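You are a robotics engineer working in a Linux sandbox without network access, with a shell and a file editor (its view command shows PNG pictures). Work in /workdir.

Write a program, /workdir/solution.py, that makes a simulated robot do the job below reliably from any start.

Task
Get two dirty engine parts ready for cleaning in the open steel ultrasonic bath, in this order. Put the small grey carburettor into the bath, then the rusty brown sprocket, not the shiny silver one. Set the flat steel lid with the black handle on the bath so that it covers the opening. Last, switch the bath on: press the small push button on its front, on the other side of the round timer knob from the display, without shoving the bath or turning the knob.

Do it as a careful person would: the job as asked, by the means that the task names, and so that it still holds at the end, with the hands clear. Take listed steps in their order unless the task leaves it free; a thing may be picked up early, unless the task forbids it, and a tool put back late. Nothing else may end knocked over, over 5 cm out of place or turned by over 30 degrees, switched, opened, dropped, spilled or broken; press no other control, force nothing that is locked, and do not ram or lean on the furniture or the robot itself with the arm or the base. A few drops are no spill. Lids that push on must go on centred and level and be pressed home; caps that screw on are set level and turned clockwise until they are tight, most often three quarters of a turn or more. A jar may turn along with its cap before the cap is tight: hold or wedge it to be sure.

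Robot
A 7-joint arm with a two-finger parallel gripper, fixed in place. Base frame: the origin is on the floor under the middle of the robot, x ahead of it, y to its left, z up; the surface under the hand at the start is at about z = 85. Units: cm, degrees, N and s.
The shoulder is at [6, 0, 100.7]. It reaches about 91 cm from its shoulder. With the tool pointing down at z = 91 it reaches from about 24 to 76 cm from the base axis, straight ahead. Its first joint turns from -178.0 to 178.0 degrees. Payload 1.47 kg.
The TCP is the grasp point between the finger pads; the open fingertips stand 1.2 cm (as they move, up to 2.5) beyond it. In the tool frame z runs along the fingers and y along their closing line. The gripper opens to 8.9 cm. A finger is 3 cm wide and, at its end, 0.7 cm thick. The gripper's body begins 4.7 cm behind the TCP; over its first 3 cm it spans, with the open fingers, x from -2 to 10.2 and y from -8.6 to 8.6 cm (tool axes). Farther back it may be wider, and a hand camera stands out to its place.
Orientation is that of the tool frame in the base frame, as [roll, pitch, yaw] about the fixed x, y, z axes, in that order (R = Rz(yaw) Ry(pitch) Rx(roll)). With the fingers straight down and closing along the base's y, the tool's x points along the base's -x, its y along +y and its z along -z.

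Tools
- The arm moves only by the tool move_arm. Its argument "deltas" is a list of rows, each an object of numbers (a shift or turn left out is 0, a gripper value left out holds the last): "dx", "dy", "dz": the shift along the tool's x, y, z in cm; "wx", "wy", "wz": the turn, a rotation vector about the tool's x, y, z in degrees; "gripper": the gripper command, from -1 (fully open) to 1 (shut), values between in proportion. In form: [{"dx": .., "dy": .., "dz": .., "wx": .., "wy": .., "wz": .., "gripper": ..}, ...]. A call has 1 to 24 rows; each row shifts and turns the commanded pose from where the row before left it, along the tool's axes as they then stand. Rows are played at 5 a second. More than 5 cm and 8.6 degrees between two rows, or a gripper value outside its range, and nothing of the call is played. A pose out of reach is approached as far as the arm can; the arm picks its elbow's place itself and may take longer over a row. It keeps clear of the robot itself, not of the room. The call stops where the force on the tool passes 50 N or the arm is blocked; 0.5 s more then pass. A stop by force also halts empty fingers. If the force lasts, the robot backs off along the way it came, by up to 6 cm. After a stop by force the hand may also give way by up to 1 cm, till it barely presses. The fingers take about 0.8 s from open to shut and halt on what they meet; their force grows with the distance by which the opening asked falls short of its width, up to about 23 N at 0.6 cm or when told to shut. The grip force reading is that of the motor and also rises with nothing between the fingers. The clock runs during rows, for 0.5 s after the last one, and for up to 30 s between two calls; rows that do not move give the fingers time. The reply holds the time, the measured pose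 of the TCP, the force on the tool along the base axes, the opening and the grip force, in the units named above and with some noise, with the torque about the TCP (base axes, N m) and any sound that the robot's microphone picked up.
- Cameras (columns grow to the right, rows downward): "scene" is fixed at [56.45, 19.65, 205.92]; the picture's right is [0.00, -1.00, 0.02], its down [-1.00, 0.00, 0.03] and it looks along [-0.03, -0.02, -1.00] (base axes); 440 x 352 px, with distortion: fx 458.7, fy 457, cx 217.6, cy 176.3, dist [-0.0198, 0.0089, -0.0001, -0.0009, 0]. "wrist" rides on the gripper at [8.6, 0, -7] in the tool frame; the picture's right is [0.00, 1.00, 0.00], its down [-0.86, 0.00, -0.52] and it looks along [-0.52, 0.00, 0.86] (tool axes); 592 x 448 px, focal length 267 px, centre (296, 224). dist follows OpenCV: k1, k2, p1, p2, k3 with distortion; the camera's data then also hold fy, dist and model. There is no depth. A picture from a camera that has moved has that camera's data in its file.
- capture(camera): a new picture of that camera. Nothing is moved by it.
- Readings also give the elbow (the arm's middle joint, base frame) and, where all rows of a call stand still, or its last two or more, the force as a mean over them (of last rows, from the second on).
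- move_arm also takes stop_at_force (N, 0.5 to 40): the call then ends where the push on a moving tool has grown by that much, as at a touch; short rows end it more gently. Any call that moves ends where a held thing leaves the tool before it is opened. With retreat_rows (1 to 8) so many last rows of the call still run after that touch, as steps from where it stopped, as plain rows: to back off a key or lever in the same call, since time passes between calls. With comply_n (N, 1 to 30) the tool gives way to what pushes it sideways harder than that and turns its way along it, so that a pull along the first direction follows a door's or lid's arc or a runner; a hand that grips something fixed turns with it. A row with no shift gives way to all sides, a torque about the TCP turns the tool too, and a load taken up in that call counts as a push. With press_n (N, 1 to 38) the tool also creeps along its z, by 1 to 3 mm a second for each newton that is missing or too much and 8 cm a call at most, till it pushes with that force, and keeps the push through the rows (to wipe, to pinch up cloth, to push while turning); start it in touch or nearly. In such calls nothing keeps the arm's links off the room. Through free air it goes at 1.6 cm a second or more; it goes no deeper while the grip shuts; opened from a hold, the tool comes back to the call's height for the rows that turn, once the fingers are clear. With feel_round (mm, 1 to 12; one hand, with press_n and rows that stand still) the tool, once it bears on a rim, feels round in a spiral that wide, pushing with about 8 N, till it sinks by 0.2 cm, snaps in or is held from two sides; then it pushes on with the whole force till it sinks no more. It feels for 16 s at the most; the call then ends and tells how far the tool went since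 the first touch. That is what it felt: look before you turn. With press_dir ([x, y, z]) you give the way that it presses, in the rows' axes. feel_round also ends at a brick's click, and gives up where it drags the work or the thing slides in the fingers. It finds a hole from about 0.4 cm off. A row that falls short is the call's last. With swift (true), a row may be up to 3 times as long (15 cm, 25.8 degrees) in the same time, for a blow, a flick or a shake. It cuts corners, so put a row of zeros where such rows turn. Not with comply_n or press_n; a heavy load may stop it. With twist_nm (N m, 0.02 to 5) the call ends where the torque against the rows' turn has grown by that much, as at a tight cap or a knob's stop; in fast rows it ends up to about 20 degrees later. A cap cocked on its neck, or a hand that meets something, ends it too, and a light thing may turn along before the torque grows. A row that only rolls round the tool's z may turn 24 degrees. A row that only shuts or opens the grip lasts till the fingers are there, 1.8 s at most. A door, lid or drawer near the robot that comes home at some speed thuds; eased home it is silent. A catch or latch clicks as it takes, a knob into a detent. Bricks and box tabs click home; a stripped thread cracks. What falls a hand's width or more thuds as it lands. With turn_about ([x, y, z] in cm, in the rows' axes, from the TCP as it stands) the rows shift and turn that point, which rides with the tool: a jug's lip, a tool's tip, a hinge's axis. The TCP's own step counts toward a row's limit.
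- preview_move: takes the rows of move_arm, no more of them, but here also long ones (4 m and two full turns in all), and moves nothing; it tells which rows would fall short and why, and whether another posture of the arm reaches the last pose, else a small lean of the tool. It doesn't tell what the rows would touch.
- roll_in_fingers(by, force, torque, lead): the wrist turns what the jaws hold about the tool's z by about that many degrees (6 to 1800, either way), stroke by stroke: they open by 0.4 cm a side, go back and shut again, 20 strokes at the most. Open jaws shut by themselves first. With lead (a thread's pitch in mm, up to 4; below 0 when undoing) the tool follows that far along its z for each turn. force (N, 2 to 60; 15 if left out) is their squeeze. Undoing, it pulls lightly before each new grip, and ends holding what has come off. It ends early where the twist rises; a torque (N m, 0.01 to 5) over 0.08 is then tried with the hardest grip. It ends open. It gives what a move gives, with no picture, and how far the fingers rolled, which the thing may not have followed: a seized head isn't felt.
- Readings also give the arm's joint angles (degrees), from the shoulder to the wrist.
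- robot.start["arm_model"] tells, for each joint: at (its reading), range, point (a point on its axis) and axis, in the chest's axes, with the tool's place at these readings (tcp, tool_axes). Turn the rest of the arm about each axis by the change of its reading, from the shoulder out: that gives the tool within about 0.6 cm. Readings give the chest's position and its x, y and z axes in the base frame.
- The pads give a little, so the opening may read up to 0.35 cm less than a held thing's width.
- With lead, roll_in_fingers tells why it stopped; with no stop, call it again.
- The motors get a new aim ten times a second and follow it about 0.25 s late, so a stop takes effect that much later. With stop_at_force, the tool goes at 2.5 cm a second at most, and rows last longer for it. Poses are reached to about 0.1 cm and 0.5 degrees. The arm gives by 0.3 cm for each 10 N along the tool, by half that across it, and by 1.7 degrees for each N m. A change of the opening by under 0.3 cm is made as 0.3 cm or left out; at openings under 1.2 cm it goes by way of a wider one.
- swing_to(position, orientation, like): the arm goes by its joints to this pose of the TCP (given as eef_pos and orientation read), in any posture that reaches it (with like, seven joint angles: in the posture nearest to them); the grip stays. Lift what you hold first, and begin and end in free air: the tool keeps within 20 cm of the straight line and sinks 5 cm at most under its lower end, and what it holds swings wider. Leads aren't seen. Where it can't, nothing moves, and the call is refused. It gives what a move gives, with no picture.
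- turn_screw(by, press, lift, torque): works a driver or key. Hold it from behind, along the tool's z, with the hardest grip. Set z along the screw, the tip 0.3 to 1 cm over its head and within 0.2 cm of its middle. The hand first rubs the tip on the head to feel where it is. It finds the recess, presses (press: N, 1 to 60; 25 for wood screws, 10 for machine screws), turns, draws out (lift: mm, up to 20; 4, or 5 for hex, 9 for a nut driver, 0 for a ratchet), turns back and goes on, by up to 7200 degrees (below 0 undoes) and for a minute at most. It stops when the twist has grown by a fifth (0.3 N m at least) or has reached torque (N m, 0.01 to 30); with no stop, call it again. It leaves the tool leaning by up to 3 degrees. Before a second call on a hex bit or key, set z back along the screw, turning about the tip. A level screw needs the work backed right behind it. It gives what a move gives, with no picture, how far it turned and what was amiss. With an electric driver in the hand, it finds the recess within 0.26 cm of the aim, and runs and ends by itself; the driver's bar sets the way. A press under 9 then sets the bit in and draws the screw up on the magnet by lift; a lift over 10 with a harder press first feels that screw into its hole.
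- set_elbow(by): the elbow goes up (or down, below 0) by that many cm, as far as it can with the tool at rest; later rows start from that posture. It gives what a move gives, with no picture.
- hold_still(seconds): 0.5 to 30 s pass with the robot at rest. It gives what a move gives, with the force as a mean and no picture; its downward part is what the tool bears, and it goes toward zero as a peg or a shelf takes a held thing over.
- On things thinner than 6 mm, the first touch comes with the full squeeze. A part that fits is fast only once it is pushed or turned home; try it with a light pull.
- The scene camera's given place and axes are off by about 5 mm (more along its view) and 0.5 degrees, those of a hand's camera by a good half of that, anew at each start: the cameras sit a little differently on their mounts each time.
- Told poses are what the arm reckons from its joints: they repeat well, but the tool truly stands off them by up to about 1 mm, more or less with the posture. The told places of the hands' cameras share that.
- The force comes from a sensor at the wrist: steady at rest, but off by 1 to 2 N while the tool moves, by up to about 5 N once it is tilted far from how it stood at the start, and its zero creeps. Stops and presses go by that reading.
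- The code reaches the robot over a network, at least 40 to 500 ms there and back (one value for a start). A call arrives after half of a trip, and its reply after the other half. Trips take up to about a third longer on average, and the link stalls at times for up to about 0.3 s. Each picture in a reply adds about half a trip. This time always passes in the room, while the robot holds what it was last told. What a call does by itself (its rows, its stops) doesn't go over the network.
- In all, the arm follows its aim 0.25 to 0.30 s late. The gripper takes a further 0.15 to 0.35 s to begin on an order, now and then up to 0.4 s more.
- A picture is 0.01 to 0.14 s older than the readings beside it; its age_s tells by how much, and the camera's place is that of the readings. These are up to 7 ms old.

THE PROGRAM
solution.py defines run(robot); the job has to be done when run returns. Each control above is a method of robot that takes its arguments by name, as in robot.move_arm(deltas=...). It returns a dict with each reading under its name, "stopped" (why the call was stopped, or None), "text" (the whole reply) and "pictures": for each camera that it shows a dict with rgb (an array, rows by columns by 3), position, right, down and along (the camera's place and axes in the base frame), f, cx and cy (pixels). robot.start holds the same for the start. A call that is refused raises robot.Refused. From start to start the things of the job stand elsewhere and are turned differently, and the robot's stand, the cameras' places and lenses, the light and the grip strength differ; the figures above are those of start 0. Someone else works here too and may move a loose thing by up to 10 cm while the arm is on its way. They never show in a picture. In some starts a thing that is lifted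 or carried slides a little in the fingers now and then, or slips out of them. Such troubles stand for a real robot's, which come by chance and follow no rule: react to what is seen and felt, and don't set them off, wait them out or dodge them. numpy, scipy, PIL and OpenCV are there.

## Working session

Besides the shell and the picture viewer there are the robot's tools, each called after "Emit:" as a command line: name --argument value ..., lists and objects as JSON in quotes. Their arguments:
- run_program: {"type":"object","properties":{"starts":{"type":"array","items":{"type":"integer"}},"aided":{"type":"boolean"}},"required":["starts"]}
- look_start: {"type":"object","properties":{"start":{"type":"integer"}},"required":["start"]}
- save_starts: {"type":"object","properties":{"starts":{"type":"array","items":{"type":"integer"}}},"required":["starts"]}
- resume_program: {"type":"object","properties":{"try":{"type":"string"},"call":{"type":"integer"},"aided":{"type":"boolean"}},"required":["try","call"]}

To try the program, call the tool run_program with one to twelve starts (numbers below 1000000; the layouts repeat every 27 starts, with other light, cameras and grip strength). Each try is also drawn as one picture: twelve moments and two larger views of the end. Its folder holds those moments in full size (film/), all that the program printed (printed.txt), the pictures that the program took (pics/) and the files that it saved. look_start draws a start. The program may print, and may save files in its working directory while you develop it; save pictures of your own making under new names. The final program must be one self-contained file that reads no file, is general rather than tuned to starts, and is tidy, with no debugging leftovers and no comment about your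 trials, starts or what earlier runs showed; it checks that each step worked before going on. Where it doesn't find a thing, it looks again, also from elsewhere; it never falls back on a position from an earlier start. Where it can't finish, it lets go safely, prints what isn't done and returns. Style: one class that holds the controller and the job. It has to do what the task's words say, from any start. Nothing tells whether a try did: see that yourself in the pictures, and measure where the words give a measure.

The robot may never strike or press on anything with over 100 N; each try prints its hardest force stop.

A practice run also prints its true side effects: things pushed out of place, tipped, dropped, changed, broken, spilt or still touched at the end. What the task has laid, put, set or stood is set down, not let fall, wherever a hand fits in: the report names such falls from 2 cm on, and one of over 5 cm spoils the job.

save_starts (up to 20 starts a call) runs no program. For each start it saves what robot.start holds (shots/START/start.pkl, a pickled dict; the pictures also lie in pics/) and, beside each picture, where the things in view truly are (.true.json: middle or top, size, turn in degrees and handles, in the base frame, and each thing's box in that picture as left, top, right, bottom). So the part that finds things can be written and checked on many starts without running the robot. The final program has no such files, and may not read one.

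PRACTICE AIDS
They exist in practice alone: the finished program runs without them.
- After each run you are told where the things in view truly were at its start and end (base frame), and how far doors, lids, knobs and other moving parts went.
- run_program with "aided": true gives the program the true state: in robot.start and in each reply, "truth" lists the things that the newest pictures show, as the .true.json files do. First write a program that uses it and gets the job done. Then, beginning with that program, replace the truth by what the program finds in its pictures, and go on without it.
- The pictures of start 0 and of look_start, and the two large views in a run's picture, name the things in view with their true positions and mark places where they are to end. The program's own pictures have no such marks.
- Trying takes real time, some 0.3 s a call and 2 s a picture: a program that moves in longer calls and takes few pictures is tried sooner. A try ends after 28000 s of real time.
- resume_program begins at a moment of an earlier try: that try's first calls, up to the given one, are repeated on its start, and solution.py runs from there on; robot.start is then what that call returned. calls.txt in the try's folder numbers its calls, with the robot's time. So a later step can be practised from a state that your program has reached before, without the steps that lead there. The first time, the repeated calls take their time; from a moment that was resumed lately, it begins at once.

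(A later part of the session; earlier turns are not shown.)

```bash
cd /workdir && sed -n 32,60p src/b_vision.py; cat src/c_ctrl.py
```

```text
def sample(image, pixels):
    pixels = np.asarray(pixels, np.float32)
    return cv2.remap(image, pixels[..., 0], pixels[..., 1], cv2.INTER_LINEAR)


def silhouette(view, place, parts):
    mask = np.zeros(view.clear.shape, np.uint8)
    for part in parts:
        own = to_own(view.eye, to_base(place, part))
        if own[:, 2].min() < 1:     # cut off what lies behind the camera
            ahead, behind = own[own[:, 2] >= 1][:, None], own[own[:, 2] < 1]
            cuts = ahead + (behind - ahead) * (ahead[..., 2:] - 1) / (ahead - behind)[..., 2:]
            own = np.vstack([*ahead, *cuts, np.empty((0, 3))])
        if len(own):
            pixels = own @ view.matrix[:2].T / own[:, 2:]
            cv2.fillConvexPoly(mask, cv2.convexHull((8 * pixels).astype(np.int32)), 1, shift=3)
    return mask


def without(view, place, parts):
    """A view with some parts masked out."""
    return view._replace(clear=view.clear & ~silhouette(view, place, parts))


def closeup(view, point):
    """A view redrawn as if its camera looked straight down, and cut to a square round a point."""
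    eye = Place(view.eye.origin, np.diag([1.0, -1, -1]))
class BathJob:
    """The arm's controller, its eyes and the job."""

    def __init__(self, robot):
        self.robot = robot
        self.shoulder = np.add(robot.start['chest position'], robot.start['arm_model']['point'][0])
        self.places = {}            # where each thing was last seen or put
        self.hints = {}             # for a thing whose place is not known, a point to look at first
        self.slipped = set()        # the things that have left the fingers, and may lie any way up
        self.mount = np.zeros(3)    # how far the hand camera stands off its told place
        self.lookout = None         # the pose over the bath, and the view from it before the present step
        self.held = None            # the thing in the fingers
        self.exit = []              # the stations from the hand's work back into free air
        self.misses = []            # the poses of grasps that have failed
        self.retakes = 0            # how often the carburettor has been reached for in the tank
        self.read(robot.start)

    # ------------------------------------------------------- reach and room

    def bearing(self, point):
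        """The direction of a point, seen from the shoulder."""
        offset = np.asarray(point)[..., :2] - self.shoulder[:2]
        return np.degrees(np.arctan2(offset[..., 1], offset[..., 0]))

    def wrist(self, poses):
        """The wrist's position and the last joint's angle, with the elbow up."""
        frames = axes(poses)
        hub = poses[..., :3] - WRIST_BACK * frames[..., 2]
        inward = np.einsum('...i,...ij->...j', self.shoulder - hub, frames[..., :2])
        inward /= np.linalg.norm(inward, axis=-1, keepdims=True)
        wrist = hub + WRIST_ASIDE * np.einsum('...ij,...j->...i', frames[..., :2], inward)
        return wrist, np.degrees(np.arctan2(inward[..., 1], -inward[..., 0]))

    def slack(self, poses):
        """The reach to spare at each pose; below zero it is not reached."""
        wrist, roll = self.wrist(poses)
        stretch = np.linalg.norm(wrist - self.shoulder, axis=-1)
        return np.min([ARM_SPAN - stretch, stretch - 23, apart(wrist, self.shoulder) - 9,
                       (160 - np.abs(roll)) / 5], axis=0)

    def gaps(self, poses, opening=None, skip=None):
        """For each pose, the gaps between the known things and the points of the hand and its load."""
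        poses = np.atleast_2d(poses)
        outline = hand_outline(round(self.opening if opening is None else opening, 1))
        if self.held:
            outline = np.vstack([outline, self.held.outline])
        points = outline @ axes(poses).transpose(0, 2, 1) + poses[:, None, :3]
        points = np.concatenate([points, self.wrist(poses)[0][:, None]], axis=1)
        gaps = np.full(points.shape[:2], 99, np.float32)
        for name in self.places.keys() - {skip}:
            own = np.moveaxis(to_own(self.places[name], points), 2, 0).astype(np.float32, order='C')
            for low, high in np.float32(BOXES[name])[..., None, None]:
                beyond = np.maximum(low - own, own - high)
                outside = np.sqrt(np.sum(np.maximum(beyond, 0) ** 2, axis=0))
                gaps = np.minimum(gaps, outside + np.minimum(beyond.max(0), 0))
        gaps[:, -1] -= WRIST_GIRTH
        return gaps

    def clearance(self, poses, opening=None, skip=None):
        """The least of those gaps at each pose."""
        poses = np.atleast_2d(poses)
        batches = np.array_split(poses, 1 + len(poses) // 100)
        return np.concatenate([self.gaps(batch, opening, skip).min(1) for batch in batches if len(batch)] + [[]])

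    def level_under(self, point, skip=None):
        """The height of the surface that a thing at this point rests on."""
        if 'bath' in self.places:
            own = np.abs(to_own(self.places['bath'], point[:3])[:2])
            if np.all(own < TANK_HALF):
                return BENCH + TANK_FLOOR
            if np.all(own < RIM_HALF):
                return BENCH + RIM
        if 'lid' in self.places.keys() - {skip} and np.all(np.abs(to_own(self.places['lid'], point[:3])[:2]) < LID_HALF):
            return self.places['lid'].origin[2] + LID_TOP
        return BENCH

    def in_tank(self, point):
        return self.level_under(point) == BENCH + TANK_FLOOR and point[2] < BENCH + RIM - 1

    # ---------------------------------------------------------------- paths

    def path(self, stations, arc=False):
        """Closely spaced poses through the stations, straight or in arcs round the shoulder.

        The heading turns the way round that keeps the last joint off its limit.
        """
        stations = np.array(stations, float)
        bearings = self.bearing(stations)
        stations[:, 3] = bearings + wrap(stations[:, 3] - bearings)
        poses = [stations[:1]]
        for a, b in zip(stations, stations[1:]):
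            count = 2 + int(max(np.linalg.norm(b[:3] - a[:3]) / 1.5, np.abs(b[3:] - a[3:]).max() / 4))
            leg = np.linspace(a, b, count)
            if arc:
                turn = np.radians(np.linspace(self.bearing(a), self.bearing(b), count))
                radius = np.linspace(apart(a, self.shoulder), apart(b, self.shoulder), count)
                leg[:, :2] = self.shoulder[:2] + radius[:, None] * np.c_[np.cos(turn), np.sin(turn)]
            poses.append(leg[1:])
        return np.vstack(poses)

    def route(self, start, goal, margin=2.0):
        """A free way between two poses: direct, or else by way of two higher ones."""
        needs = [(min(margin, self.clearance(end)[0] - 0.15), min(0.4, self.slack(end) - 0.05)) for end in (start, goal)]

        def free(a, b, gap, spare):
            poses = self.path([a, b], arc=True)
            return self.slack(poses).min() >= spare and self.clearance(poses).min() >= gap

        def outlets(pose, gap, spare):
            sidesteps = [(0, 0), (-8, 0), *itertools.product([4, 9, 16, 26], [0, -45, 45, -85, 85])]
            for (distance, side), height in itertools.product(sidesteps, [0, 110, 113, 116, 122]):
                via = shifted(pose, -distance * along(self.bearing(pose) + side))
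                via[2] = max(pose[2], height)
                if height > pose[2] or height == 0:
                    yield via, functools.lru_cache(functools.partial(free, pose, via, gap, spare))

        loosest = np.min(needs, axis=0)
        if free(start, goal, *loosest):
            return self.path([start, goal], arc=True)
        pairs = list(itertools.product(outlets(start, *needs[0]), outlets(goal, *needs[1])))
        ways = np.array([[start, first[0], last[0], goal] for first, last in pairs])
        lengths = np.linalg.norm(np.diff(ways[..., :3], axis=1), axis=2).sum(1)
        for index in np.argsort(lengths, kind='stable'):
            (first, first_free), (last, last_free) = pairs[index]
            if first_free() and last_free() and free(first, last, *loosest):
                return self.path(ways[index], arc=True)
        if margin > 1:
            return self.route(start, goal, 0.9)
        raise Shortfall('there is no free way for the arm')

    def way_out(self, pose, opening=None, skip=None, straight=3.0):
        """Stations from a pose up into free air: a straight leg, then always the roomiest step."""
        sunk = self.in_tank(pose)
        way = [pose, raised(pose, straight) if sunk else shifted(pose, -straight * axes(pose)[:, 2])]
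        while sunk and self.slack(way[1]) < 0.1 and way[1][4] < pose[4] + straight:
            way[1][4] += 0.5
        steps = lattice([-0.5, 0, 0.5], [-0.5, 0, 0.5], [1.5], [0], [-3, 0, 3], [-2.5, 0, 2.5])
        effort = np.abs(steps) @ [0.05, 0.05, 0, 0, 0.02, 0.02]
        top = BENCH + RIM + 5 if sunk else pose[2] + 5
        while way[-1][2] < top or self.clearance(way[-1], opening)[0] < 2.0:
            if len(way) > 20:
                raise Setback('no way up into free air')
            options = way[-1] + steps
            room = np.column_stack([self.gaps(options, opening, skip), self.slack(options), np.full(len(steps), 1.5)])
            way.append(options[np.argmin(0.1 * np.log(np.exp(-np.maximum(room, -5) / 0.1).sum(1)) + effort)])
        return np.array(way)

    # ----------------------------------------------------------- controller

    def read(self, reply):
        roll, pitch, yaw = reply['orientation']
        self.pose = np.array([*reply['eef_pos'], yaw, -pitch, wrap(roll - 180)])
        self.opening, self.joints = reply['width'], reply['joint angles']
        self.view = None
        self.reply = reply  # DEV
        return reply

    def play(self, poses, **options):
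        """Play the rows that lead through some poses; tell why the call stopped, if it did."""
        frames = axes(poses)
        shifts = np.einsum('nij,ni->nj', frames[:-1], np.diff(poses[:, :3], axis=0))
        turns = Rotation.from_matrix(frames[:-1].transpose(0, 2, 1) @ frames[1:]).as_rotvec(degrees=True)
        rows = [dict(zip(('dx', 'dy', 'dz', 'wx', 'wy', 'wz'), row)) for row in np.hstack([shifts, turns]).tolist()]
        stopped = self.read(self.robot.move_arm(deltas=rows, **options))['stopped']
        self.log('play', poses[-1], '->', self.pose, self.reply['wrist_force'], self.opening, np.round(self.reply['joint angles']), (stopped or '')[:60], self.reply.get('heard') or '', self.reply['time_s'])  # DEV
        if self.held and self.opening < self.held.least:
            name, self.held = self.held.name, None
            self.hints[name] = self.pose[:3]
            self.slipped.add(name)
            raise Setback(f'the {name} slipped out of the fingers')
        return stopped

    def follow(self, poses, step=4.0, turn=8.0, **options):
        """Play a path, by at most `step` cm and `turn` degrees a row; tell why it stopped, if it did."""
        moves = np.diff(poses, axis=0)
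        effort = np.r_[0, np.cumsum(1e-6 + np.maximum(
            np.linalg.norm(moves[:, :3], axis=1) / step, np.abs(moves[:, 3:]).sum(1) / turn))]
        easing = [0.25, 0.5, 0.75] if step > 1 else []
        pace = np.r_[easing, np.ones(int(max(0, np.ceil(effort[-1] - 2 * sum(easing))))), easing[::-1]]
        marks = np.r_[0, np.cumsum(pace)] / pace.sum() * effort[-1]
        aims = np.column_stack([np.interp(marks, effort, column) for column in poses.T])
        for chunk in np.array_split(aims[1:], -(-len(pace) // 24)):
            start = self.pose + np.r_[0, 0, 0, 360 * np.round((chunk[0, 3] - self.pose[3]) / 360), 0, 0]
            stopped = self.play(np.vstack([start, chunk]), **options)
            if stopped:
                return stopped
            if not alike(self.pose, chunk[-1], 1.0):
                raise Shortfall('the arm fell short of its aim')
        return None

    def move(self, poses, **pace):
        """Follow a path on which nothing should be in the way."""
        stopped = self.follow(poses, **pace)
        if stopped:
            raise Setback('the arm was stopped: ' + stopped)

    def go(self, *stations, step=1.5):
        """Go straight through the stations."""
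        self.move(self.path([self.pose, *stations]), step=step, turn=5.0)

    def travel(self, goal):
        """Go to a pose through free air. The empty arm untwists itself where it is aloft or gets stuck."""
        if alike(self.pose, goal, 0.3):
            return
        try:
            self.move(self.route(self.pose, goal), **(dict(step=3.0, turn=6.0) if self.held else {}))
        except Shortfall:
            if self.held:
                raise
            aloft = shifted(self.pose, -3 * along(self.bearing(self.pose)) + [0, 0, max(0, ALOFT + 2 - self.pose[2])])
            self.travel_by_swing(aloft, goal)
        if not self.held and self.pose[2] > ALOFT and abs(self.joints[2]) > 20:
            self.swing(goal)

    def travel_by_swing(self, aloft, goal):
        """Rise as far as the arm can toward a high pose, swing into the upright posture there, and go on."""
        with contextlib.suppress(Shortfall):
            self.move(self.route(self.pose, aloft))
        if self.pose[2] > ALOFT - 4:
            self.swing(aloft)
        self.move(self.route(self.pose, goal))

    def feel(self, *stations, force=3.0, step=0.2):
        """Creep through the stations; tell whether a touch ended it."""
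        return bool(self.follow(self.path([self.pose, *stations]), step=step, turn=1.5, stop_at_force=force))

    def leave(self):
        """Back out into free air, from the nearest point of the way out."""
        if len(self.exit):
            way = self.path(self.exit)
            nearest = np.argmin(np.linalg.norm(way[:, :3] - self.pose[:3], axis=1))
            if nearest + 1 < len(way):
                self.go(*way[nearest + 1:])
            self.exit = []

    def swing(self, pose):
        """Go to a pose by the joints, into the posture with the elbow upright; tell whether the arm could."""
        wrist, roll = self.wrist(pose)
        like = [float(self.bearing(wrist)), 0, 0, 80, 0, 80, float(-roll)]
        orientation = [float(wrap(180 + pose[5])), float(-pose[4]), float(wrap(pose[3]))]
        try:
            self.read(self.robot.swing_to(position=pose[:3].tolist(), orientation=orientation, like=like))
        except self.robot.Refused:
            self.log('swing refused', pose)  # DEV
            return False
        self.log('swing', pose, self.pose, self.reply['joint angles'], self.reply['stopped'])  # DEV
        return True

    def set_opening(self, opening):
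        opening = np.clip(opening, 0, FULL_OPENING)
        if abs(opening - self.opening) > 0.15:
            self.read(self.robot.move_arm(deltas=[{'gripper': float(1 - 2 * opening / FULL_OPENING)}]))
            self.log('opening', opening, self.opening, self.reply['gripper_force'], self.reply['wrist_force'], self.pose)  # DEV

    def grip(self, name, width):
        """Shut the fingers on a thing and check its width."""
        asked = max(0.0, width - 1.4)
        self.set_opening(asked)
        if not max(asked + 0.35, width - 0.9) < self.opening < width + 0.7:
            raise Setback(f'the fingers did not get the {name}')
        place, tool = self.places.pop(name), tool_place(self.pose)
        self.held = Held(name, self.pose, self.opening, asked + 0.35,
                         Place(to_own(tool, place.origin), tool.frame.T @ place.frame),
                         to_own(tool, to_base(place, OUTLINES[name])))

    def release(self):
        """Let go of what has been set down, and back out."""
        held, tool = self.held, tool_place(self.pose)
        self.held = None
        self.set_opening(held.width + (2.0 if held.name == 'lid' else 1.0))
        self.places[held.name] = Place(to_base(tool, held.place.origin), tool.frame @ held.place.frame)
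        self.exit = self.way_out(self.pose, skip=held.name)
        self.leave()

    def log(self, *a):  # DEV
        with np.printoptions(precision=2, suppress=True, linewidth=250), open('log.txt', 'a') as f:  # DEV
            print(*[round(float(x), 2) if isinstance(x, (float, np.floating)) else x for x in a], file=f)  # DEV
```

```bash
cd /workdir && cat src/d_eyes.py
```

```text
    # ----------------------------------------------------------------- eyes

    def look(self):
        """What the hand camera sees from here."""
        if self.view is None:
            picture = self.robot.capture(camera='wrist')['pictures']['wrist']
            self.keep(picture)  # DEV
            self.view = undistorted(picture)
        return without(remounted(self.view, self.mount), tool_place(self.pose), hand_parts(self.opening))

    def keep(self, picture):  # DEV
        import pickle, sys  # DEV
        self.n = getattr(self, 'n', 0) + 1  # DEV
        tag = sys._getframe(2).f_code.co_name + '_' + sys._getframe(3).f_code.co_name  # DEV
        pickle.dump((dict(picture), self.pose, self.opening, dict(mount=self.mount, places={k: tuple(v) for k, v in self.places.items()})), open(f'p{self.n:02d}_{tag}.pkl', 'wb'))  # DEV
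        self.log('pic', self.n, tag)  # DEV
    # DEV
    def overview(self, picture):
        """A picture of the scene camera, without the hand."""
        return without(undistorted(picture), tool_place(self.pose), [lattice([-6, 11], [-9, 9], [-16, 2])])

    def look_pose(self, point, distance, side=0.0):
        """A free pose from which the hand camera looks down on a point, turned to one side if asked."""
        farther, pitch, turn = lattice([0, 5, 10], [20, 30, 10, 40, 0, 50], [0, 30, -30]).T
        poses = pose_at(point, self.bearing(point) + side + turn, pitch - 20 * (side != 0), 0, EYE)
        poses[:, :3] -= axes(poses) @ [-0.4, 0, 0.92] * (distance + farther)[:, None]
        free = (self.slack(poses) > 0.5) & (self.clearance(poses, FULL_OPENING) > 2.5)
        return poses[np.argmax(free)] if free.any() else None

    def look_from(self, pose):
        self.travel(pose)
        self.set_opening(FULL_OPENING)
        return self.look()

    def unhidden(self, view, level):
        """A view without what the bath hides of a level."""
        if 'bath' in self.places and level < BENCH + RIM:
            return without(view, self.places['bath'], CORNERS['bath'])
        return view

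    def spot(self, name, view):
        """Sightings of a thing in a view, as (score, place): within reach, out of the tank, the likeliest first."""
        def search(seen, level):
            if name in BLOBS:
                return spot_blobs(name, seen, level, name in self.slipped)
            return spot_outlines(seen, [PLATE_EDGES, HANDLE_EDGES], level)

        if name == 'bath':
            found = spot_outlines(view, [RIM_EDGES], BENCH)
        else:
            found = search(self.unhidden(view, BENCH), BENCH)
            if 'bath' in self.places and (name == 'lid' or name in self.slipped):
                found += [(score, place) for score, place in search(view, BENCH + RIM)
                          if np.all(np.abs(to_own(self.places['bath'], place.origin)[:2]) < np.add(RIM_HALF, 0.5))
                          and (name == 'lid' or self.level_under(place.origin) != BENCH + TANK_FLOOR)]
        found.sort(key=score_of, reverse=True)
        self.log('spot', name, [(round(float(s), 2), p.origin.round(1).tolist()) for s, p in found[:4]])  # DEV
        return [(score, place) for score, place in found
                if 20 < apart(place.origin, self.shoulder) < 88 and abs(self.bearing(place.origin)) < 105]

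    def outlooks(self):
        """Views of the bench: the scene camera's, and the hand camera's from ever more sides."""
        ahead = self.bearing(self.places['bath'].origin) if 'bath' in self.places else 0.0
        bearings = sorted(np.unique(np.clip(ahead + np.array([-50, -15, 15, 50]), -75, 75)), key=lambda to: abs(to - ahead))
        for count, (bearing, pitch) in enumerate(itertools.product(bearings, [32, 8])):
            if count % 4 == 0:
                yield self.overview(self.robot.capture(camera='scene')['pictures']['scene'])
            with contextlib.suppress(Shortfall):
                yield self.look_from(pose_at(self.shoulder + 44 * along(bearing) + [0, 0, 20], bearing, pitch))

    def clues(self, name):
        """Points where a thing may be: where it was last, where it shows clearly, and then where it shows faintly."""
        if name in self.places:
            yield self.places.pop(name).origin
        if name in self.hints:
            yield self.hints.pop(name)
        faint = []
        for view in self.outlooks():
            seen = self.spot(name, view)[:3]
            yield from (place.origin for score, place in seen if score >= CLEAR)
            faint += [sighting for sighting in seen if sighting[0] < CLEAR]
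        yield from (place.origin for _, place in sorted(faint, key=score_of, reverse=True)[:5])

    def find(self, name):
        """Look down on each clue, and on what shows near it, until a thing's place has been measured."""
        measure = {'bath': self.measure_bath, 'lid': self.measure_lid}.get(name, functools.partial(self.measure_part, name))
        visited = []
        for clue in self.clues(name):
            points = [clue]
            for point in points:
                pose = self.pose_over(name, point)
                if pose is None or any(apart(point, other) < 3.5 for other in visited):
                    continue
                visited.append(point)
                with contextlib.suppress(Shortfall):
                    seen = self.spot(name, self.look_from(pose))[:3]
                    here = [guess for _, guess in seen if apart(guess.origin, point) < 4]
                    place = measure(here[0]) if here else None
                    if place:
                        self.log('FOUND', name, place.origin, yaw_of(place), tilt_of(place))  # DEV
                        self.places[name] = place
                        return
                    points += [guess.origin for score, guess in seen if score >= CLEAR and len(points) < 4]
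        raise Setback(f'the {name} is not to be seen')

    def pose_over(self, name, point):
        """A pose for a close look at a thing that may be at a point."""
        if name == 'bath':
            return self.look_pose([*(point - 2 * along(self.bearing(point)))[:2], BENCH + RIM], 24)
        if self.level_under(point) > BENCH + 2:
            return self.look_pose([*point[:2], BENCH + RIM + 2], 22)
        return self.look_pose([*point[:2], BENCH + 2], 27)

    def measure_bath(self, guess):
        """Fit the bath, with its front toward the robot, and with it the hand camera's mounting."""
        if to_own(guess, self.shoulder)[1] > 0:
            guess = upright(guess.origin, yaw_of(guess) + 180)
        view = self.look()
        bath, error = fit_bath(view, guess, to_base(tool_place(self.pose), finger_edges(self.opening)))
        share = edge_share(remounted(view, error), bath, RIM_EDGES)
        self.log('bath', share, error)  # DEV
        if share < 0.7:
            return None
        self.mount = self.mount + error
        self.lookout = self.pose, self.look()
        return bath

    def measure_lid(self, guess):
        view = self.unhidden(self.look(), guess.origin[2])
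        lid = fit_lid(view, guess, [0, 1, 5])
        shares = [edge_share(view, lid, edges, 0.25) for edges in (PLATE_EDGES, HANDLE_EDGES)]
        self.log('lid', np.array(shares))  # DEV
        return lid if min(shares) > 0.3 and sum(shares) > 0.9 else None

    def level_of(self, place, name):
        """The level that a thing outside the tank rests on."""
        if place.origin[2] > BENCH + RIM - 1:
            return BENCH + RIM
        level = self.level_under(place.origin, skip=name)
        return level if level < BENCH + 2 else BENCH

    def trace(self, name, place, view):
        level = self.level_of(place, name)
        return traces(name, self.unhidden(view, level), place.origin, level, name in self.slipped)

    def measure_part(self, name, guess):
        """Fit a small part to its outline; for the carburettor also from other sides, while there is doubt."""
        level = self.level_of(guess, name)
        place = rested(name, guess, level)
        cuts = [self.trace(name, place, self.look())]
        score, place = FITS[name](place.origin, cuts, level)
        for side in (70, -70) if name == 'carburettor' else ():
            pose = self.look_pose(place.origin, 26, side)
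            if score > 0.4 and (score < SURE or tilt_of(place) > 1) and pose is not None:
                self.log('part', name, score, place.origin, tilt_of(place))  # DEV
                with contextlib.suppress(Shortfall):
                    cuts.append(self.trace(name, place, self.look_from(pose)))
                    score, place = fit_carburettor(to_base(place, BULK), cuts, level)
        self.log('part', name, score, place.origin, tilt_of(place))  # DEV
        return place if score > (0.55 if name == 'carburettor' else 0.42) else None

    def check_bath(self):
        """Go over the bath, note any small shift of it, and give the view."""
        view = self.look_from(self.lookout[0])
        bath = fit_bath(view, self.places['bath'])[0]
        if edge_share(view, bath, RIM_EDGES) > 0.8:
            self.places['bath'] = bath
        return view

    def find_in_tank(self, name):
        """Tell whether a part has come into the tank during this step, and note its place."""
        view = news_in_tank(self.check_bath(), self.lookout[1], self.places['bath'])
        floor = BENCH + TANK_FLOOR
        found = [(score, place) for score, place in spot_blobs(name, view, floor) if self.in_tank(place.origin)]
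        self.log('tank', name, [(round(float(s), 2), p.origin.round(1).tolist()) for s, p in found])  # DEV
        if not found:
            return False
        guess = max(found, key=score_of)[1].origin
        bath, (_, place) = self.places['bath'], FITS[name](guess, [traces(name, view, guess, floor)], floor)
        self.log('IN TANK', name, _, place.origin, to_own(bath, place.origin), tilt_of(place))  # DEV
        outline = to_own(bath, to_base(place, OUTLINES[name]))[:, :2]
        excess = np.maximum(outline.max(0) - TANK_HALF, 0) + np.minimum(outline.min(0) + TANK_HALF, 0)
        self.places[name] = Place(place.origin - bath.frame[:, :2] @ excess, place.frame)
        return True

    def confirm(self, name):
        """Check with a fresh look that a thing still is where it was measured."""
        place = self.places[name]
        if self.in_tank(place.origin):
            return
        if name == 'lid':
            view = self.unhidden(self.look(), place.origin[2] + 1)
            there = max(edge_share(view, place, edges, 0.6) for edges in (PLATE_EDGES, HANDLE_EDGES)) > 0.55
        else:
            score, seen = match(name, place, [self.trace(name, place, self.look())])
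            self.log('confirm', name, score, seen.origin - place.origin)  # DEV
            there = score > 0.3 and apart(seen.origin, place.origin) < 0.9
        if not there:
            raise Setback(f'the {name} is no longer where it was')
```

```bash
cd /workdir && cat src/e_job.py
```

```text
    # --------------------------------------------------------------- grasps

    def far_end(self):
        """The sign of the bath's own x at the end that is farther from the robot."""
        return 1.0 if to_own(self.places['bath'], self.shoulder)[0] < 0 else -1.0

    def least_tilt(self, poses, tilts):
        """Of poses with ever more tilt, the tilt of the first that the arm reaches."""
        reached = self.slack(poses) > 0.3
        if not reached.any():
            raise Setback('the bath is out of reach')
        return tilts[np.argmax(reached)]

    def carburettor_grasps(self, place):
        """Pinches near its centre of mass, high and narrow, with about the pitch that the tank asks for."""
        bath, end, tilts = self.places['bath'], self.far_end(), np.arange(12.0, 48)
        inside = to_base(bath, [6 * end, -1.2, TANK_FLOOR + 6])
        least = self.least_tilt(pose_at(inside, yaw_of(bath) + 90, tilts, -6 * end, (0, 0, 2.4)), tilts)
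        bulk = to_base(place, BULK)
        body, fittings = (to_base(place, points) - bulk for points in (np.vstack(PARTS['carburettor']), FITTINGS))
        sunk = self.in_tank(bulk)
        turns = [-24, -12, 0, 12, 24] if sunk else range(0, 360, 15)
        leans = [0, -8, 8] if sunk else [0, -12, 12, -24, 24]
        for turn, extra, lean in itertools.product(turns, [0, 6, 14, 22, -6, -12], leans):
            angles = yaw_of(bath) + 90 + turn, least + extra, lean
            frame = axes([0, 0, 0, *angles])
            tips, holds, width, spread = pinches(body @ frame, fittings @ frame)
            tips, lever = tips @ frame.T, apart(holds @ frame.T, [0, 0])
            height = tips[:, 2] - body[:, 2].min()
            awkward = (max(0.1 * extra, -0.3 * extra) + 0.15 * abs(lean) * (not sunk)
                       + 1.5 * abs(frame[:, 1] @ place.frame[:, 0]) * (tilt_of(place) < 10))
            merit = (np.minimum(height, 4.5) - 0.6 * np.maximum(height - 4.5, 0) - 0.8 * width - awkward
                     - (1 + lever) / (0.2 + spread) - 0.5 * lever)
            merit[(height < 2.0) | (width > 5.2)] = -np.inf
            for index in np.argsort(-merit)[:12:4]:
                if np.isfinite(merit[index]):
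                    pose = pose_at(bulk + tips[index], *angles, (0, 0, fingertip(width[index])))
                    yield Grasp(3 * merit[index], pose, width[index], width[index] + 1.9)

    def sprocket_grasps(self, place):
        """Across its teeth, as upright as the room allows, with the fingers' near corners just over its level."""
        width, bearing = 2 * SPROCKET_RADIUS, self.bearing(place.origin)
        for turn, pitch in itertools.product(range(-156, 157, 12), range(-18, 43, 6)):
            side = -1 if pitch < 0 else 1
            corner = place.origin - 0.7 * side * along(bearing + turn) + [0, 0, 0.5]
            pose = pose_at(corner, bearing + turn, pitch, 0, (-1.55 * side, 0, fingertip(width)))
            yield Grasp(-0.8 * max(pitch, -2 * pitch) - abs(turn) / 60, pose, width, width + 1.7)

    def lid_grasps(self, place):
        """By the handle's middle, leaning about it as far as the arm must to reach over the bath."""
        bath, tilts = self.places['bath'], np.arange(10.0, 45)
        pinch = (0, 0, fingertip(HANDLE_WIDTH) - 1.0)
        over = to_base(bath, [0, 0, RIM + HANDLE + 2.5])
        least = self.least_tilt(pose_at(over, yaw_of(bath), 0, tilts, pinch), tilts)
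        for side, sign, extra in itertools.product([0, 180], [1, -1], [0, 4, 8]):
            frame = place.frame @ axes([0, 0, 0, side, 0, sign * (least + extra)])
            yield Grasp(-0.2 * extra, pose_at(to_base(place, [0, 0, HANDLE]), *angles_of(frame), pinch), HANDLE_WIDTH, 3.0)

    def best_grasp(self, name):
        """The best grasp of a thing that the arm reaches with room round the hand, if there is one."""
        place = self.places[name]
        offers = {'carburettor': self.carburettor_grasps, 'sprocket': self.sprocket_grasps, 'lid': self.lid_grasps}
        sunk = self.in_tank(place.origin)
        best, best_score = None, -np.inf
        for grasp in sorted(offers[name](place), key=lambda grasp: -grasp.merit):
            if grasp.merit + 9 < best_score:
                break
            back = [0, 0, 0.5] if sunk else -4 * axes(grasp.pose)[:, 2]
            poses = np.array([grasp.pose, shifted(grasp.pose, back)])
            slack, gap = self.slack(poses).min(), self.clearance(poses, grasp.opening, skip=name).min()
            score = (grasp.merit + min(slack, 3) + 3 * min(gap, 2)
                     - 6 * sum(alike(grasp.pose, miss, 2.0) for miss in self.misses))
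            if slack > 0 and gap > (0.03 if sunk else 0.35) and score > best_score:
                best, best_score = grasp._replace(merit=score), score
        self.log('grasp', name, best, best_score)  # DEV
        return best

    def take(self, name):
        """Take a thing that has just been measured, and lift it into free air."""
        grasp = self.best_grasp(name)
        if grasp is None:
            raise Setback(f'there is no way to grasp the {name}')
        sunk = self.in_tank(self.places[name].origin)
        way = self.way_out(grasp.pose, grasp.opening, skip=name, straight=2.0 if sunk else 4.0)
        self.set_opening(grasp.opening)
        self.travel(way[-1])
        self.exit = way
        self.confirm(name)
        pace = dict(force=6, step=0.25) if sunk else dict(force=4, step=0.45)      # the water buoys the hand up
        if self.feel(*way[-2::-1], **pace) and not alike(self.pose, grasp.pose, 0.3):
            self.misses.append(grasp.pose)
            raise Setback(f'the fingers met something on their way to the {name}')
        self.confirm(name)
        if name == 'sprocket':
            if not self.feel(raised(grasp.pose, -2.0), force=2.5, step=0.12):
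                raise Setback('the fingers did not find what the sprocket lies on')
            self.go(raised(self.pose, fingertip(grasp.width) - fingertip(grasp.opening)))
        try:
            self.grip(name, grasp.width)
        except Setback:
            self.misses.append(grasp.pose)
            self.set_opening(grasp.opening)
            raise
        self.exit = self.way_out(self.pose, straight=2.0)
        self.leave()

    def put_back(self):
        """Set the held thing down where it was taken."""
        way = self.way_out(self.held.pose, straight=2.0)
        self.travel(way[-1])
        self.exit = way
        self.feel(*way[-2::-1], raised(way[0], -1.0), force=3, step=0.25)
        self.release()

    # -------------------------------------------------------------- the job

    def berth(self):
        """The pose in the tank that brings the held part nearest to the floor, level and with room round it.

        The carburettor goes to the far end, which leaves the rest of the floor to the sprocket.
        """
        bath, held = self.places['bath'], self.held
        liking = self.far_end() * (1.5 if held.name == 'carburettor' else -0.1)
        options = []
        for turn, pitch, lean in lattice([0, -12, 12], np.arange(12, 34, 1.5), [0, -7, 7, -14, 14]):
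            angles = yaw_of(bath) + 90 + turn, pitch, lean
            frame = axes([0, 0, 0, *angles])
            load = held.outline @ frame.T @ bath.frame
            low, high = -np.array(TANK_HALF) + 0.15 - load.min(0)[:2], np.array(TANK_HALF) - 0.15 - load.max(0)[:2]
            x, y, lift = lattice(np.linspace(low[0], high[0], 21), np.linspace(low[1], high[1], 5), np.arange(0.5, 4.6, 0.2)).T
            poses = pose_at(to_base(bath, np.column_stack([x, y, TANK_FLOOR + lift - load[:, 2].min()])), *angles)
            tilt = tilt_of(Place(0, frame @ axes(held.pose).T @ spin(0)))
            cost = 6 * lift + 0.2 * tilt + 0.03 * abs(turn) + 0.3 * y * (held.name == 'carburettor') - liking * x
            options.append(np.column_stack([cost, poses])[self.slack(poses) > 0.15])
        options = np.vstack(options)
        options = options[np.argsort(options[:, 0])]
        best, best_cost = None, np.inf
        for batch in np.array_split(options, 1 + len(options) // 300):
            if not len(batch) or batch[0, 0] > best_cost:
                break
            gap = self.clearance(batch[:, 1:], held.width + 1.0)
            cost = np.where(gap > 0.03, batch[:, 0] + 8 * np.maximum(0.45 - gap, 0), np.inf)
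            if cost.min() < best_cost:
                best, best_cost = batch[np.argmin(cost), 1:], cost.min()
        if best is None:
            raise Setback(f'there is no room in the tank for the {held.name}')
        return best

    def load_extent(self, pose):
        """The held part's lowest and highest own coordinates in the bath's frame, at a pose."""
        load = to_own(self.places['bath'], to_base(tool_place(pose), self.held.outline))
        return load.min(0), load.max(0)

    def set_in_tank(self):
        """Lower the held part until it meets the tank's floor, and let go."""
        berth = self.berth()
        back = self.places['bath'].frame[:, 1]
        way = self.way_out(berth, straight=1.0)
        self.log('berth', berth, to_own(self.places['bath'], berth[:3]), self.load_extent(berth), self.clearance(way), self.slack(way))  # DEV
        self.travel(way[-1])
        self.exit = way
        halt = min(3, len(way) - 1)
        if self.feel(*way[:halt - 1:-1], force=4, step=0.5):
            raise Setback(f'the {self.held.name} or the hand met the bath')
        if TANK_HALF[1] - self.load_extent(berth)[1][1] < 0.3:      # so near the back wall, go by touch
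            edge = max(self.held.outline, key=lambda point: back @ axes(berth) @ point)
            beside = pose_at(to_base(tool_place(berth), edge) + [0, 0, 3], *berth[3:] + [0, 2.5, 0], edge)
            touched = self.feel(shifted(beside, -0.5 * back), shifted(beside, 0.7 * back), force=2, step=0.12)
            error = max((self.pose - beside)[:3] @ back - 0.15, -0.35) * touched
            self.log('wall', touched, error)  # DEV
            berth, way = shifted(berth, error * back), [shifted(berth, error * back)]
            self.go(shifted(beside, error * back), step=0.3)
        floor = raised(berth, TANK_FLOOR - self.load_extent(berth)[0][2])
        self.feel(*way[halt - 1::-1], raised(floor, -0.8), force=3, step=0.15)
        self.log('down', self.pose - floor)  # DEV
        low, high = self.load_extent(self.pose)
        settling = np.clip((high - low)[2] / 2 - (3.0 if self.held.name == 'carburettor' else 0.3), 0, None)
        if self.pose[2] - berth[2] > 1.8 or low[2] - TANK_FLOOR + settling > 4.7:
            raise Setback(f'the {self.held.name} did not get down into the tank')
        self.release()

    def load(self, name):
        """Put a part into the bath. A carburettor that has fallen in is moved to the far end, if it can be."""
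        if not self.find_in_tank(name):
            self.find(name)
        elif name == 'sprocket' or self.retakes == 3 or not self.best_grasp(name):
            print(f'The {name} is in the bath, but it fell in and was not set down.')
            return
        else:
            self.retakes += 1
        self.take(name)
        self.set_in_tank()
        if not self.find_in_tank(name):
            raise Setback(f'the {name} is not in the tank')

    def cover(self):
        """Set the lid on the bath and check that it overlaps the opening all round."""
        self.check_bath()
        self.find('lid')
        self.take('lid')
        bath, held = self.places['bath'], self.held
        frames = [spin(yaw_of(bath) + side) @ held.place.frame.T for side in (0, 180)]
        seat = max((pose_at(to_base(bath, [0, 0, RIM]), *angles_of(frame), held.place.origin) for frame in frames),
                   key=self.slack)
        self.travel(raised(seat, 2.5))
        self.exit = np.array([seat, raised(seat, 2.5)])
        touched = self.feel(raised(seat, -1.5), force=3.5, step=0.15)
        self.log('seat', touched, self.pose - seat)  # DEV
        if not touched:
            raise Setback('the lid did not meet the rim')
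        self.release()
        self.check_bath()
        seen = [place for _, place in self.spot('lid', self.look()) if place.origin[2] > BENCH + RIM - 1]
        lid = self.measure_lid(seen[0]) if seen else None
        if lid is None:
            raise Setback('the lid does not show on the bath')
        self.places['lid'] = lid
        self.log('LID ON', to_own(bath, lid.origin), wrap(yaw_of(lid) - yaw_of(bath), 180))  # DEV
        if np.any(np.abs(to_own(lid, to_base(bath, rectangle(TANK_HALF, RIM)))[:, :2]) > np.subtract(LID_HALF, 1.0)):
            raise Setback('the lid does not cover the opening well')

    def switch_on(self):
        """Press the button with the shut fingers, unless the lamp over it is lit, and check that it is."""
        bath = self.places['bath']
        inward = bath.frame[:, 1]

        def pressing(button, short):
            pose = pose_at(to_base(bath, button), yaw_of(bath), 0, 48, (0, -0.7, fingertip(0)))
            return shifted(pose, -short * inward + [0, 0, max(0, 0.65 * (short - 1))])

        for x in (9.5, 5.0, 0.0, -6.0):
            button = find_button(self.look_from(pressing([x, -RIM_HALF[1], BUTTON_HEIGHT], 7.5)), bath)
            if button is not None:
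                break
        else:
            raise Setback('the button is not to be seen')
        self.log('button', button)  # DEV
        way = np.array([pressing(button, short) for short in (1, 7)])
        self.travel(way[1])
        if lamp_is_lit(self.look(), bath, button):
            return
        self.set_opening(0)
        self.exit = way
        if self.feel(way[0], force=4, step=0.45):
            raise Setback('the fingers met something before the button')
        depths = np.r_[np.linspace(0, 1.9, 23), 1.3, 0.7]
        self.play(np.array([shifted(self.pose, depth * inward) for depth in depths]), stop_at_force=6, retreat_rows=2)
        self.leave()
        if not lamp_is_lit(self.look(), bath, button):
            raise Setback('the lamp has not come on')

    def survey(self):
        """Note roughly where the things are, and bring the arm into its working posture."""
        view = self.overview(self.robot.start['pictures']['scene'])
        for name in ('bath', 'lid', 'carburettor', 'sprocket'):
            for _, place in self.spot(name, view)[:1]:
                self.places[name] = place
        for limit in (60, 30, 0):
            bearing = np.clip(self.bearing(self.pose), -limit, limit)
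            if self.swing(pose_at(self.shoulder + 36 * along(bearing) + [0, 0, 26], bearing)):
                break

    def recover(self):
        """Get back into free air with empty fingers."""
        self.leave()
        if self.held:
            self.put_back()

    def attempt(self, step, *arguments, tries=7):
        """Try a step until it has worked; give the last setback if it never does."""
        trouble = None
        for _ in range(tries):
            try:
                self.recover()
                step(*arguments)
                return None
            except (Setback, self.robot.Refused) as setback:
                trouble = setback
                self.log('SETBACK', setback)  # DEV
                print(self.reply['time_s'], setback)  # DEV
        return trouble

    def withdraw(self):
        """Take the open hand clear of everything."""
        bearing = np.clip(self.bearing(self.pose), -60, 60)
        self.travel(pose_at(self.shoulder + 40 * along(bearing) + [0, 0, 18], bearing))
        self.set_opening(FULL_OPENING)

    def run(self):
        steps = [('put the carburettor into the bath', self.load, 'carburettor'),
                 ('put the sprocket into the bath', self.load, 'sprocket'),
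                 ('set the lid on the bath', self.cover),
                 ('switch the bath on', self.switch_on)]
        self.survey()
        for index, (_, step, *arguments) in enumerate(steps):
            trouble = self.attempt(self.find, 'bath', tries=2) if step != self.switch_on else None
            trouble = trouble or self.attempt(step, *arguments)
            if trouble:
                print(f'Not done, as {trouble}:', '; '.join(task for task, *_ in steps[index:]))
                break
        self.attempt(self.withdraw, tries=3)


def run(robot):
    BathJob(robot).run()
```

```bash
cd /workdir && cat dev/mock.py; cat dev/ed.py; cat dev/lg.sh; cat build.sh; ls runs | tail -20; nproc
```

```text
import sys,json,pickle,time,os,numpy as np
os.environ['OMP_NUM_THREADS']='1'
sys.path.insert(0,'/workdir'); sys.path.insert(0,'/workdir/dev'); os.chdir('/tmp')
import solution as S
from solution import *
from data import shots
from scipy.spatial.transform import Rotation as Rot
DOWNS=[(-.2,-.97,.14),(-.19,.93,.3),(-.13,.99,-.1),(.91,0,-.42),(.93,0,.37),(.7,.3,.65),(-1,0,0),(-.8,0,-.6),(-.85,.31,-.42)]
class R:
    class Refused(Exception): pass
    def __init__(s,n,mode):
        _,s.start,_,T=next(shots(rng=[n])); rng=np.random.default_rng(n+1000*mode)
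        s.true={k:(upright([*t['centre'][:2],85],t['yaw']+90*(k=='bath')*0) if k=='bath' else rested(k,upright([*t['centre'][:2],0],t['yaw']),85)) for k,t in T.items()}
        if to_own(s.true['bath'],[6,0,100])[1]>0: s.true['bath']=upright(s.true['bath'].origin,yaw_of(s.true['bath'])+180)
        b=s.true['bath']
        if mode in(1,2,4):
            d=np.array(DOWNS[rng.integers(len(DOWNS))],float); d/=np.linalg.norm(d)
            fr=spin(rng.uniform(0,360))@Rot.align_vectors([[0,0,-1]],[d])[0].as_matrix()
            o=s.true['carburettor'].origin if mode==1 else to_base(b,[rng.uniform(-6,6),rng.uniform(-1.5,1.5),0]) if mode==2 else to_base(b,[rng.uniform(-12,12),-rng.uniform(14,19),0])
            s.true['carburettor']=rested('carburettor',Place(o,fr),91 if mode==2 else 85)
        if mode==7: s.true['carburettor']=rested('carburettor',upright(to_base(b,[rng.uniform(-13,13),-rng.uniform(13.3,16),0]),rng.uniform(0,360)),85)
        if mode==3: s.true['sprocket']=upright(to_base(b,[rng.uniform(-10,10),-7.4,18]),0)
        if mode==6: s.true['sprocket']=upright(to_base(b,[-np.sign(-to_own(b,[6,0,0])[0])*rng.uniform(-0.5,6),rng.uniform(-2.9,2.9),6]),0); s.y0=to_own(b,s.true['sprocket'].origin)[:2].round(1)
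        if mode==5: s.true['sprocket']=upright(to_base(b,[rng.uniform(-12,12),-rng.uniform(12,17),0]),0)
        s.p=np.array(s.start['eef_pos']); s.R=Rot.from_euler('xyz',s.start['orientation'],degrees=True).as_matrix(); s.w=8.9; s.t=0
    def rep(s,stopped=None):
        return {'eef_pos':s.p.tolist(),'orientation':Rot.from_matrix(s.R).as_euler('xyz',degrees=True).tolist(),'width':s.w,'wrist_force':[0,0,0],'joint angles':[0]*7,'gripper_force':0,'stopped':stopped,'time_s':s.t,'text':''}
    def swing_to(s,position,orientation,like):
        s.p=np.array(position); s.R=Rot.from_euler('xyz',orientation,degrees=True).as_matrix(); return s.rep()
    def move_arm(s,deltas,stop_at_force=None,retreat_rows=0,**kw):
        assert 1<=len(deltas)<=24
        j=s.job
        for r in deltas:
            s.t+=.2
            if 'gripper' in r:
                s.w=j.gw or (1-r['gripper'])/2*8.9; continue
            d=np.array([r['dx'],r['dy'],r['dz']]); w=np.array([r['wx'],r['wy'],r['wz']])
            assert np.linalg.norm(d)<=5 and np.linalg.norm(w)<=8.6,(d,w)
            s.p=s.p+s.R@d; s.R=s.R@Rot.from_rotvec(w,degrees=True).as_matrix()
            j.read(s.rep())
            if j.slack(j.pose)<-.05: j.lines.append('SLACK%.2f'%j.slack(j.pose))
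            if stop_at_force:
                low=to_base(tool_place(j.pose),hand_outline(round(s.w,1)))[:,2].min()
                keep=j.places; j.places={'bath':keep['bath']}; c=j.clearance(j.pose)[0]; j.places=keep
                if low<85 or c<0: return s.rep('force')
        return s.rep()
class J(S.BathJob):
    gw=None
    def look(s): return None
    def overview(s,p): return None
    def spot(s,name,view): return [] if s.in_tank(s.robot.true[name].origin) and name!='bath' else [(1,s.places.get(name) or s.robot.true[name])]
    def grip(s,name,width):
        s.gw=width
        try: super().grip(name,width)
        finally: s.gw=None
    def release(s):
        n=s.held.name; super().release(); s.robot.true[n]=s.places[n]
    def measure_bath(s,g): s.lookout=s.pose,None; return s.robot.true['bath']
    def measure_lid(s,g): return s.robot.true['lid']
    def measure_part(s,n,g):
        if n=='carburettor':
            p=s.look_pose(g.origin,26,70)
            if p is None: s.lines.append('noside')
            else: s.look_from(p)
        return s.robot.true[n]
    def check_bath(s): s.look_from(s.lookout[0])
    def confirm(s,n): pass
    def find_in_tank(s,n):
        s.check_bath()
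        if s.in_tank(s.robot.true[n].origin): s.places[n]=s.robot.true[n]; return True
    def log(s,*a):
        if a[0]=='SETBACK': s.lines.append(str(a[1]))
        if a[0]=='grasp' and a[2] and sys._getframe(2).f_code.co_name=='take': s.lines.append('g%s w%.1f p%.0f h%.1f'%(a[1][0],a[2].width,a[2].pose[4]+abs(a[2].pose[5]),a[2].pose[2]-fingertip(a[2].width)-s.level_under(s.places[a[1]].origin)))
        if a[0]=='berth':
            lo,hi=a[3]; s.lines.append('x%.1f y%.1f p%.0f l%.0f c%.2f/%.2f n%d'%(*(lo+hi)[:2]/2,a[1][4],a[1][5],a[4][0],a[4][1:].min(),len(a[4])))
        if a[0]=='rake': s.lines.append('rake%.1f,%.1f p%.0f'%(*a[4][:2],a[5][4])); s.robot.true['sprocket']=upright(to_base(s.places['bath'],a[1]+a[4]-[0,0,.6]),0)
        if a[0]=='down': s.lines.append('fall%.1f'%a[1][2])
lit=[0]
S.find_button=lambda v,b: np.array([9.5,-9.2,2.6])
def lamp(*a): lit[0]+=1; return lit[0]%2==0
S.lamp_is_lit=lamp
def one(a):
    n,mode=a; cv2.setNumThreads(1)
    r=R(n,mode); t=time.time(); j=J(r); j.lines=[str(getattr(r,'y0',''))]; S.print=lambda *a: j.lines.append(str(a[0])[-22:] if isinstance(a[0],str) else ''); r.job=j; j.run()
    return '%d %.0fs %.0f '%(n,time.time()-t,r.t)+'|'.join(dict.fromkeys(j.lines))
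if __name__=='__main__':
    from multiprocessing import Pool
    mode=int(sys.argv[1])
    with Pool(2) as p:
        for l in p.imap(one,[(int(n),mode) for n in (sys.argv[2:] or range(27))]): print(l[:260])
H,V,C,D,J=['/workdir/src/'+n for n in ('a_head.py','b_vision.py','c_ctrl.py','d_eyes.py','e_job.py')]
def sub(p,a,b):
    s=open(p).read(); assert s.count(a)==1,(p,a,s.count(a)); open(p,'w').write(s.replace(a,b))
def between(p,a,b,new):
    s=open(p).read(); i=s.index(a); j=s.index(b,i); open(p,'w').write(s[:i]+new+s[j:])
# condensed log: dev/lg.sh RUNFOLDER
grep -v -E '^(play|opening|swing|spot)' runs/$1/log.txt | sed 's/np.float64//g; s/array//g' | cut -c1-${2:-170}
cd /workdir; cat src/a_head.py src/b_vision.py src/c_ctrl.py src/d_eyes.py src/e_job.py > solution.py
if [ "$1" = final ]; then sed -i '/# DEV$/d' solution.py; fi
031_start120
031_start121
031_start122
031_start123
031_start124
031_start125
031_start126
031_start127
031_start128
031_start129
031_start130
032_start119
032_start122
032_start125
032_start128
032_start129
032_start130
033_start130
034_start130
035_start130
2
```

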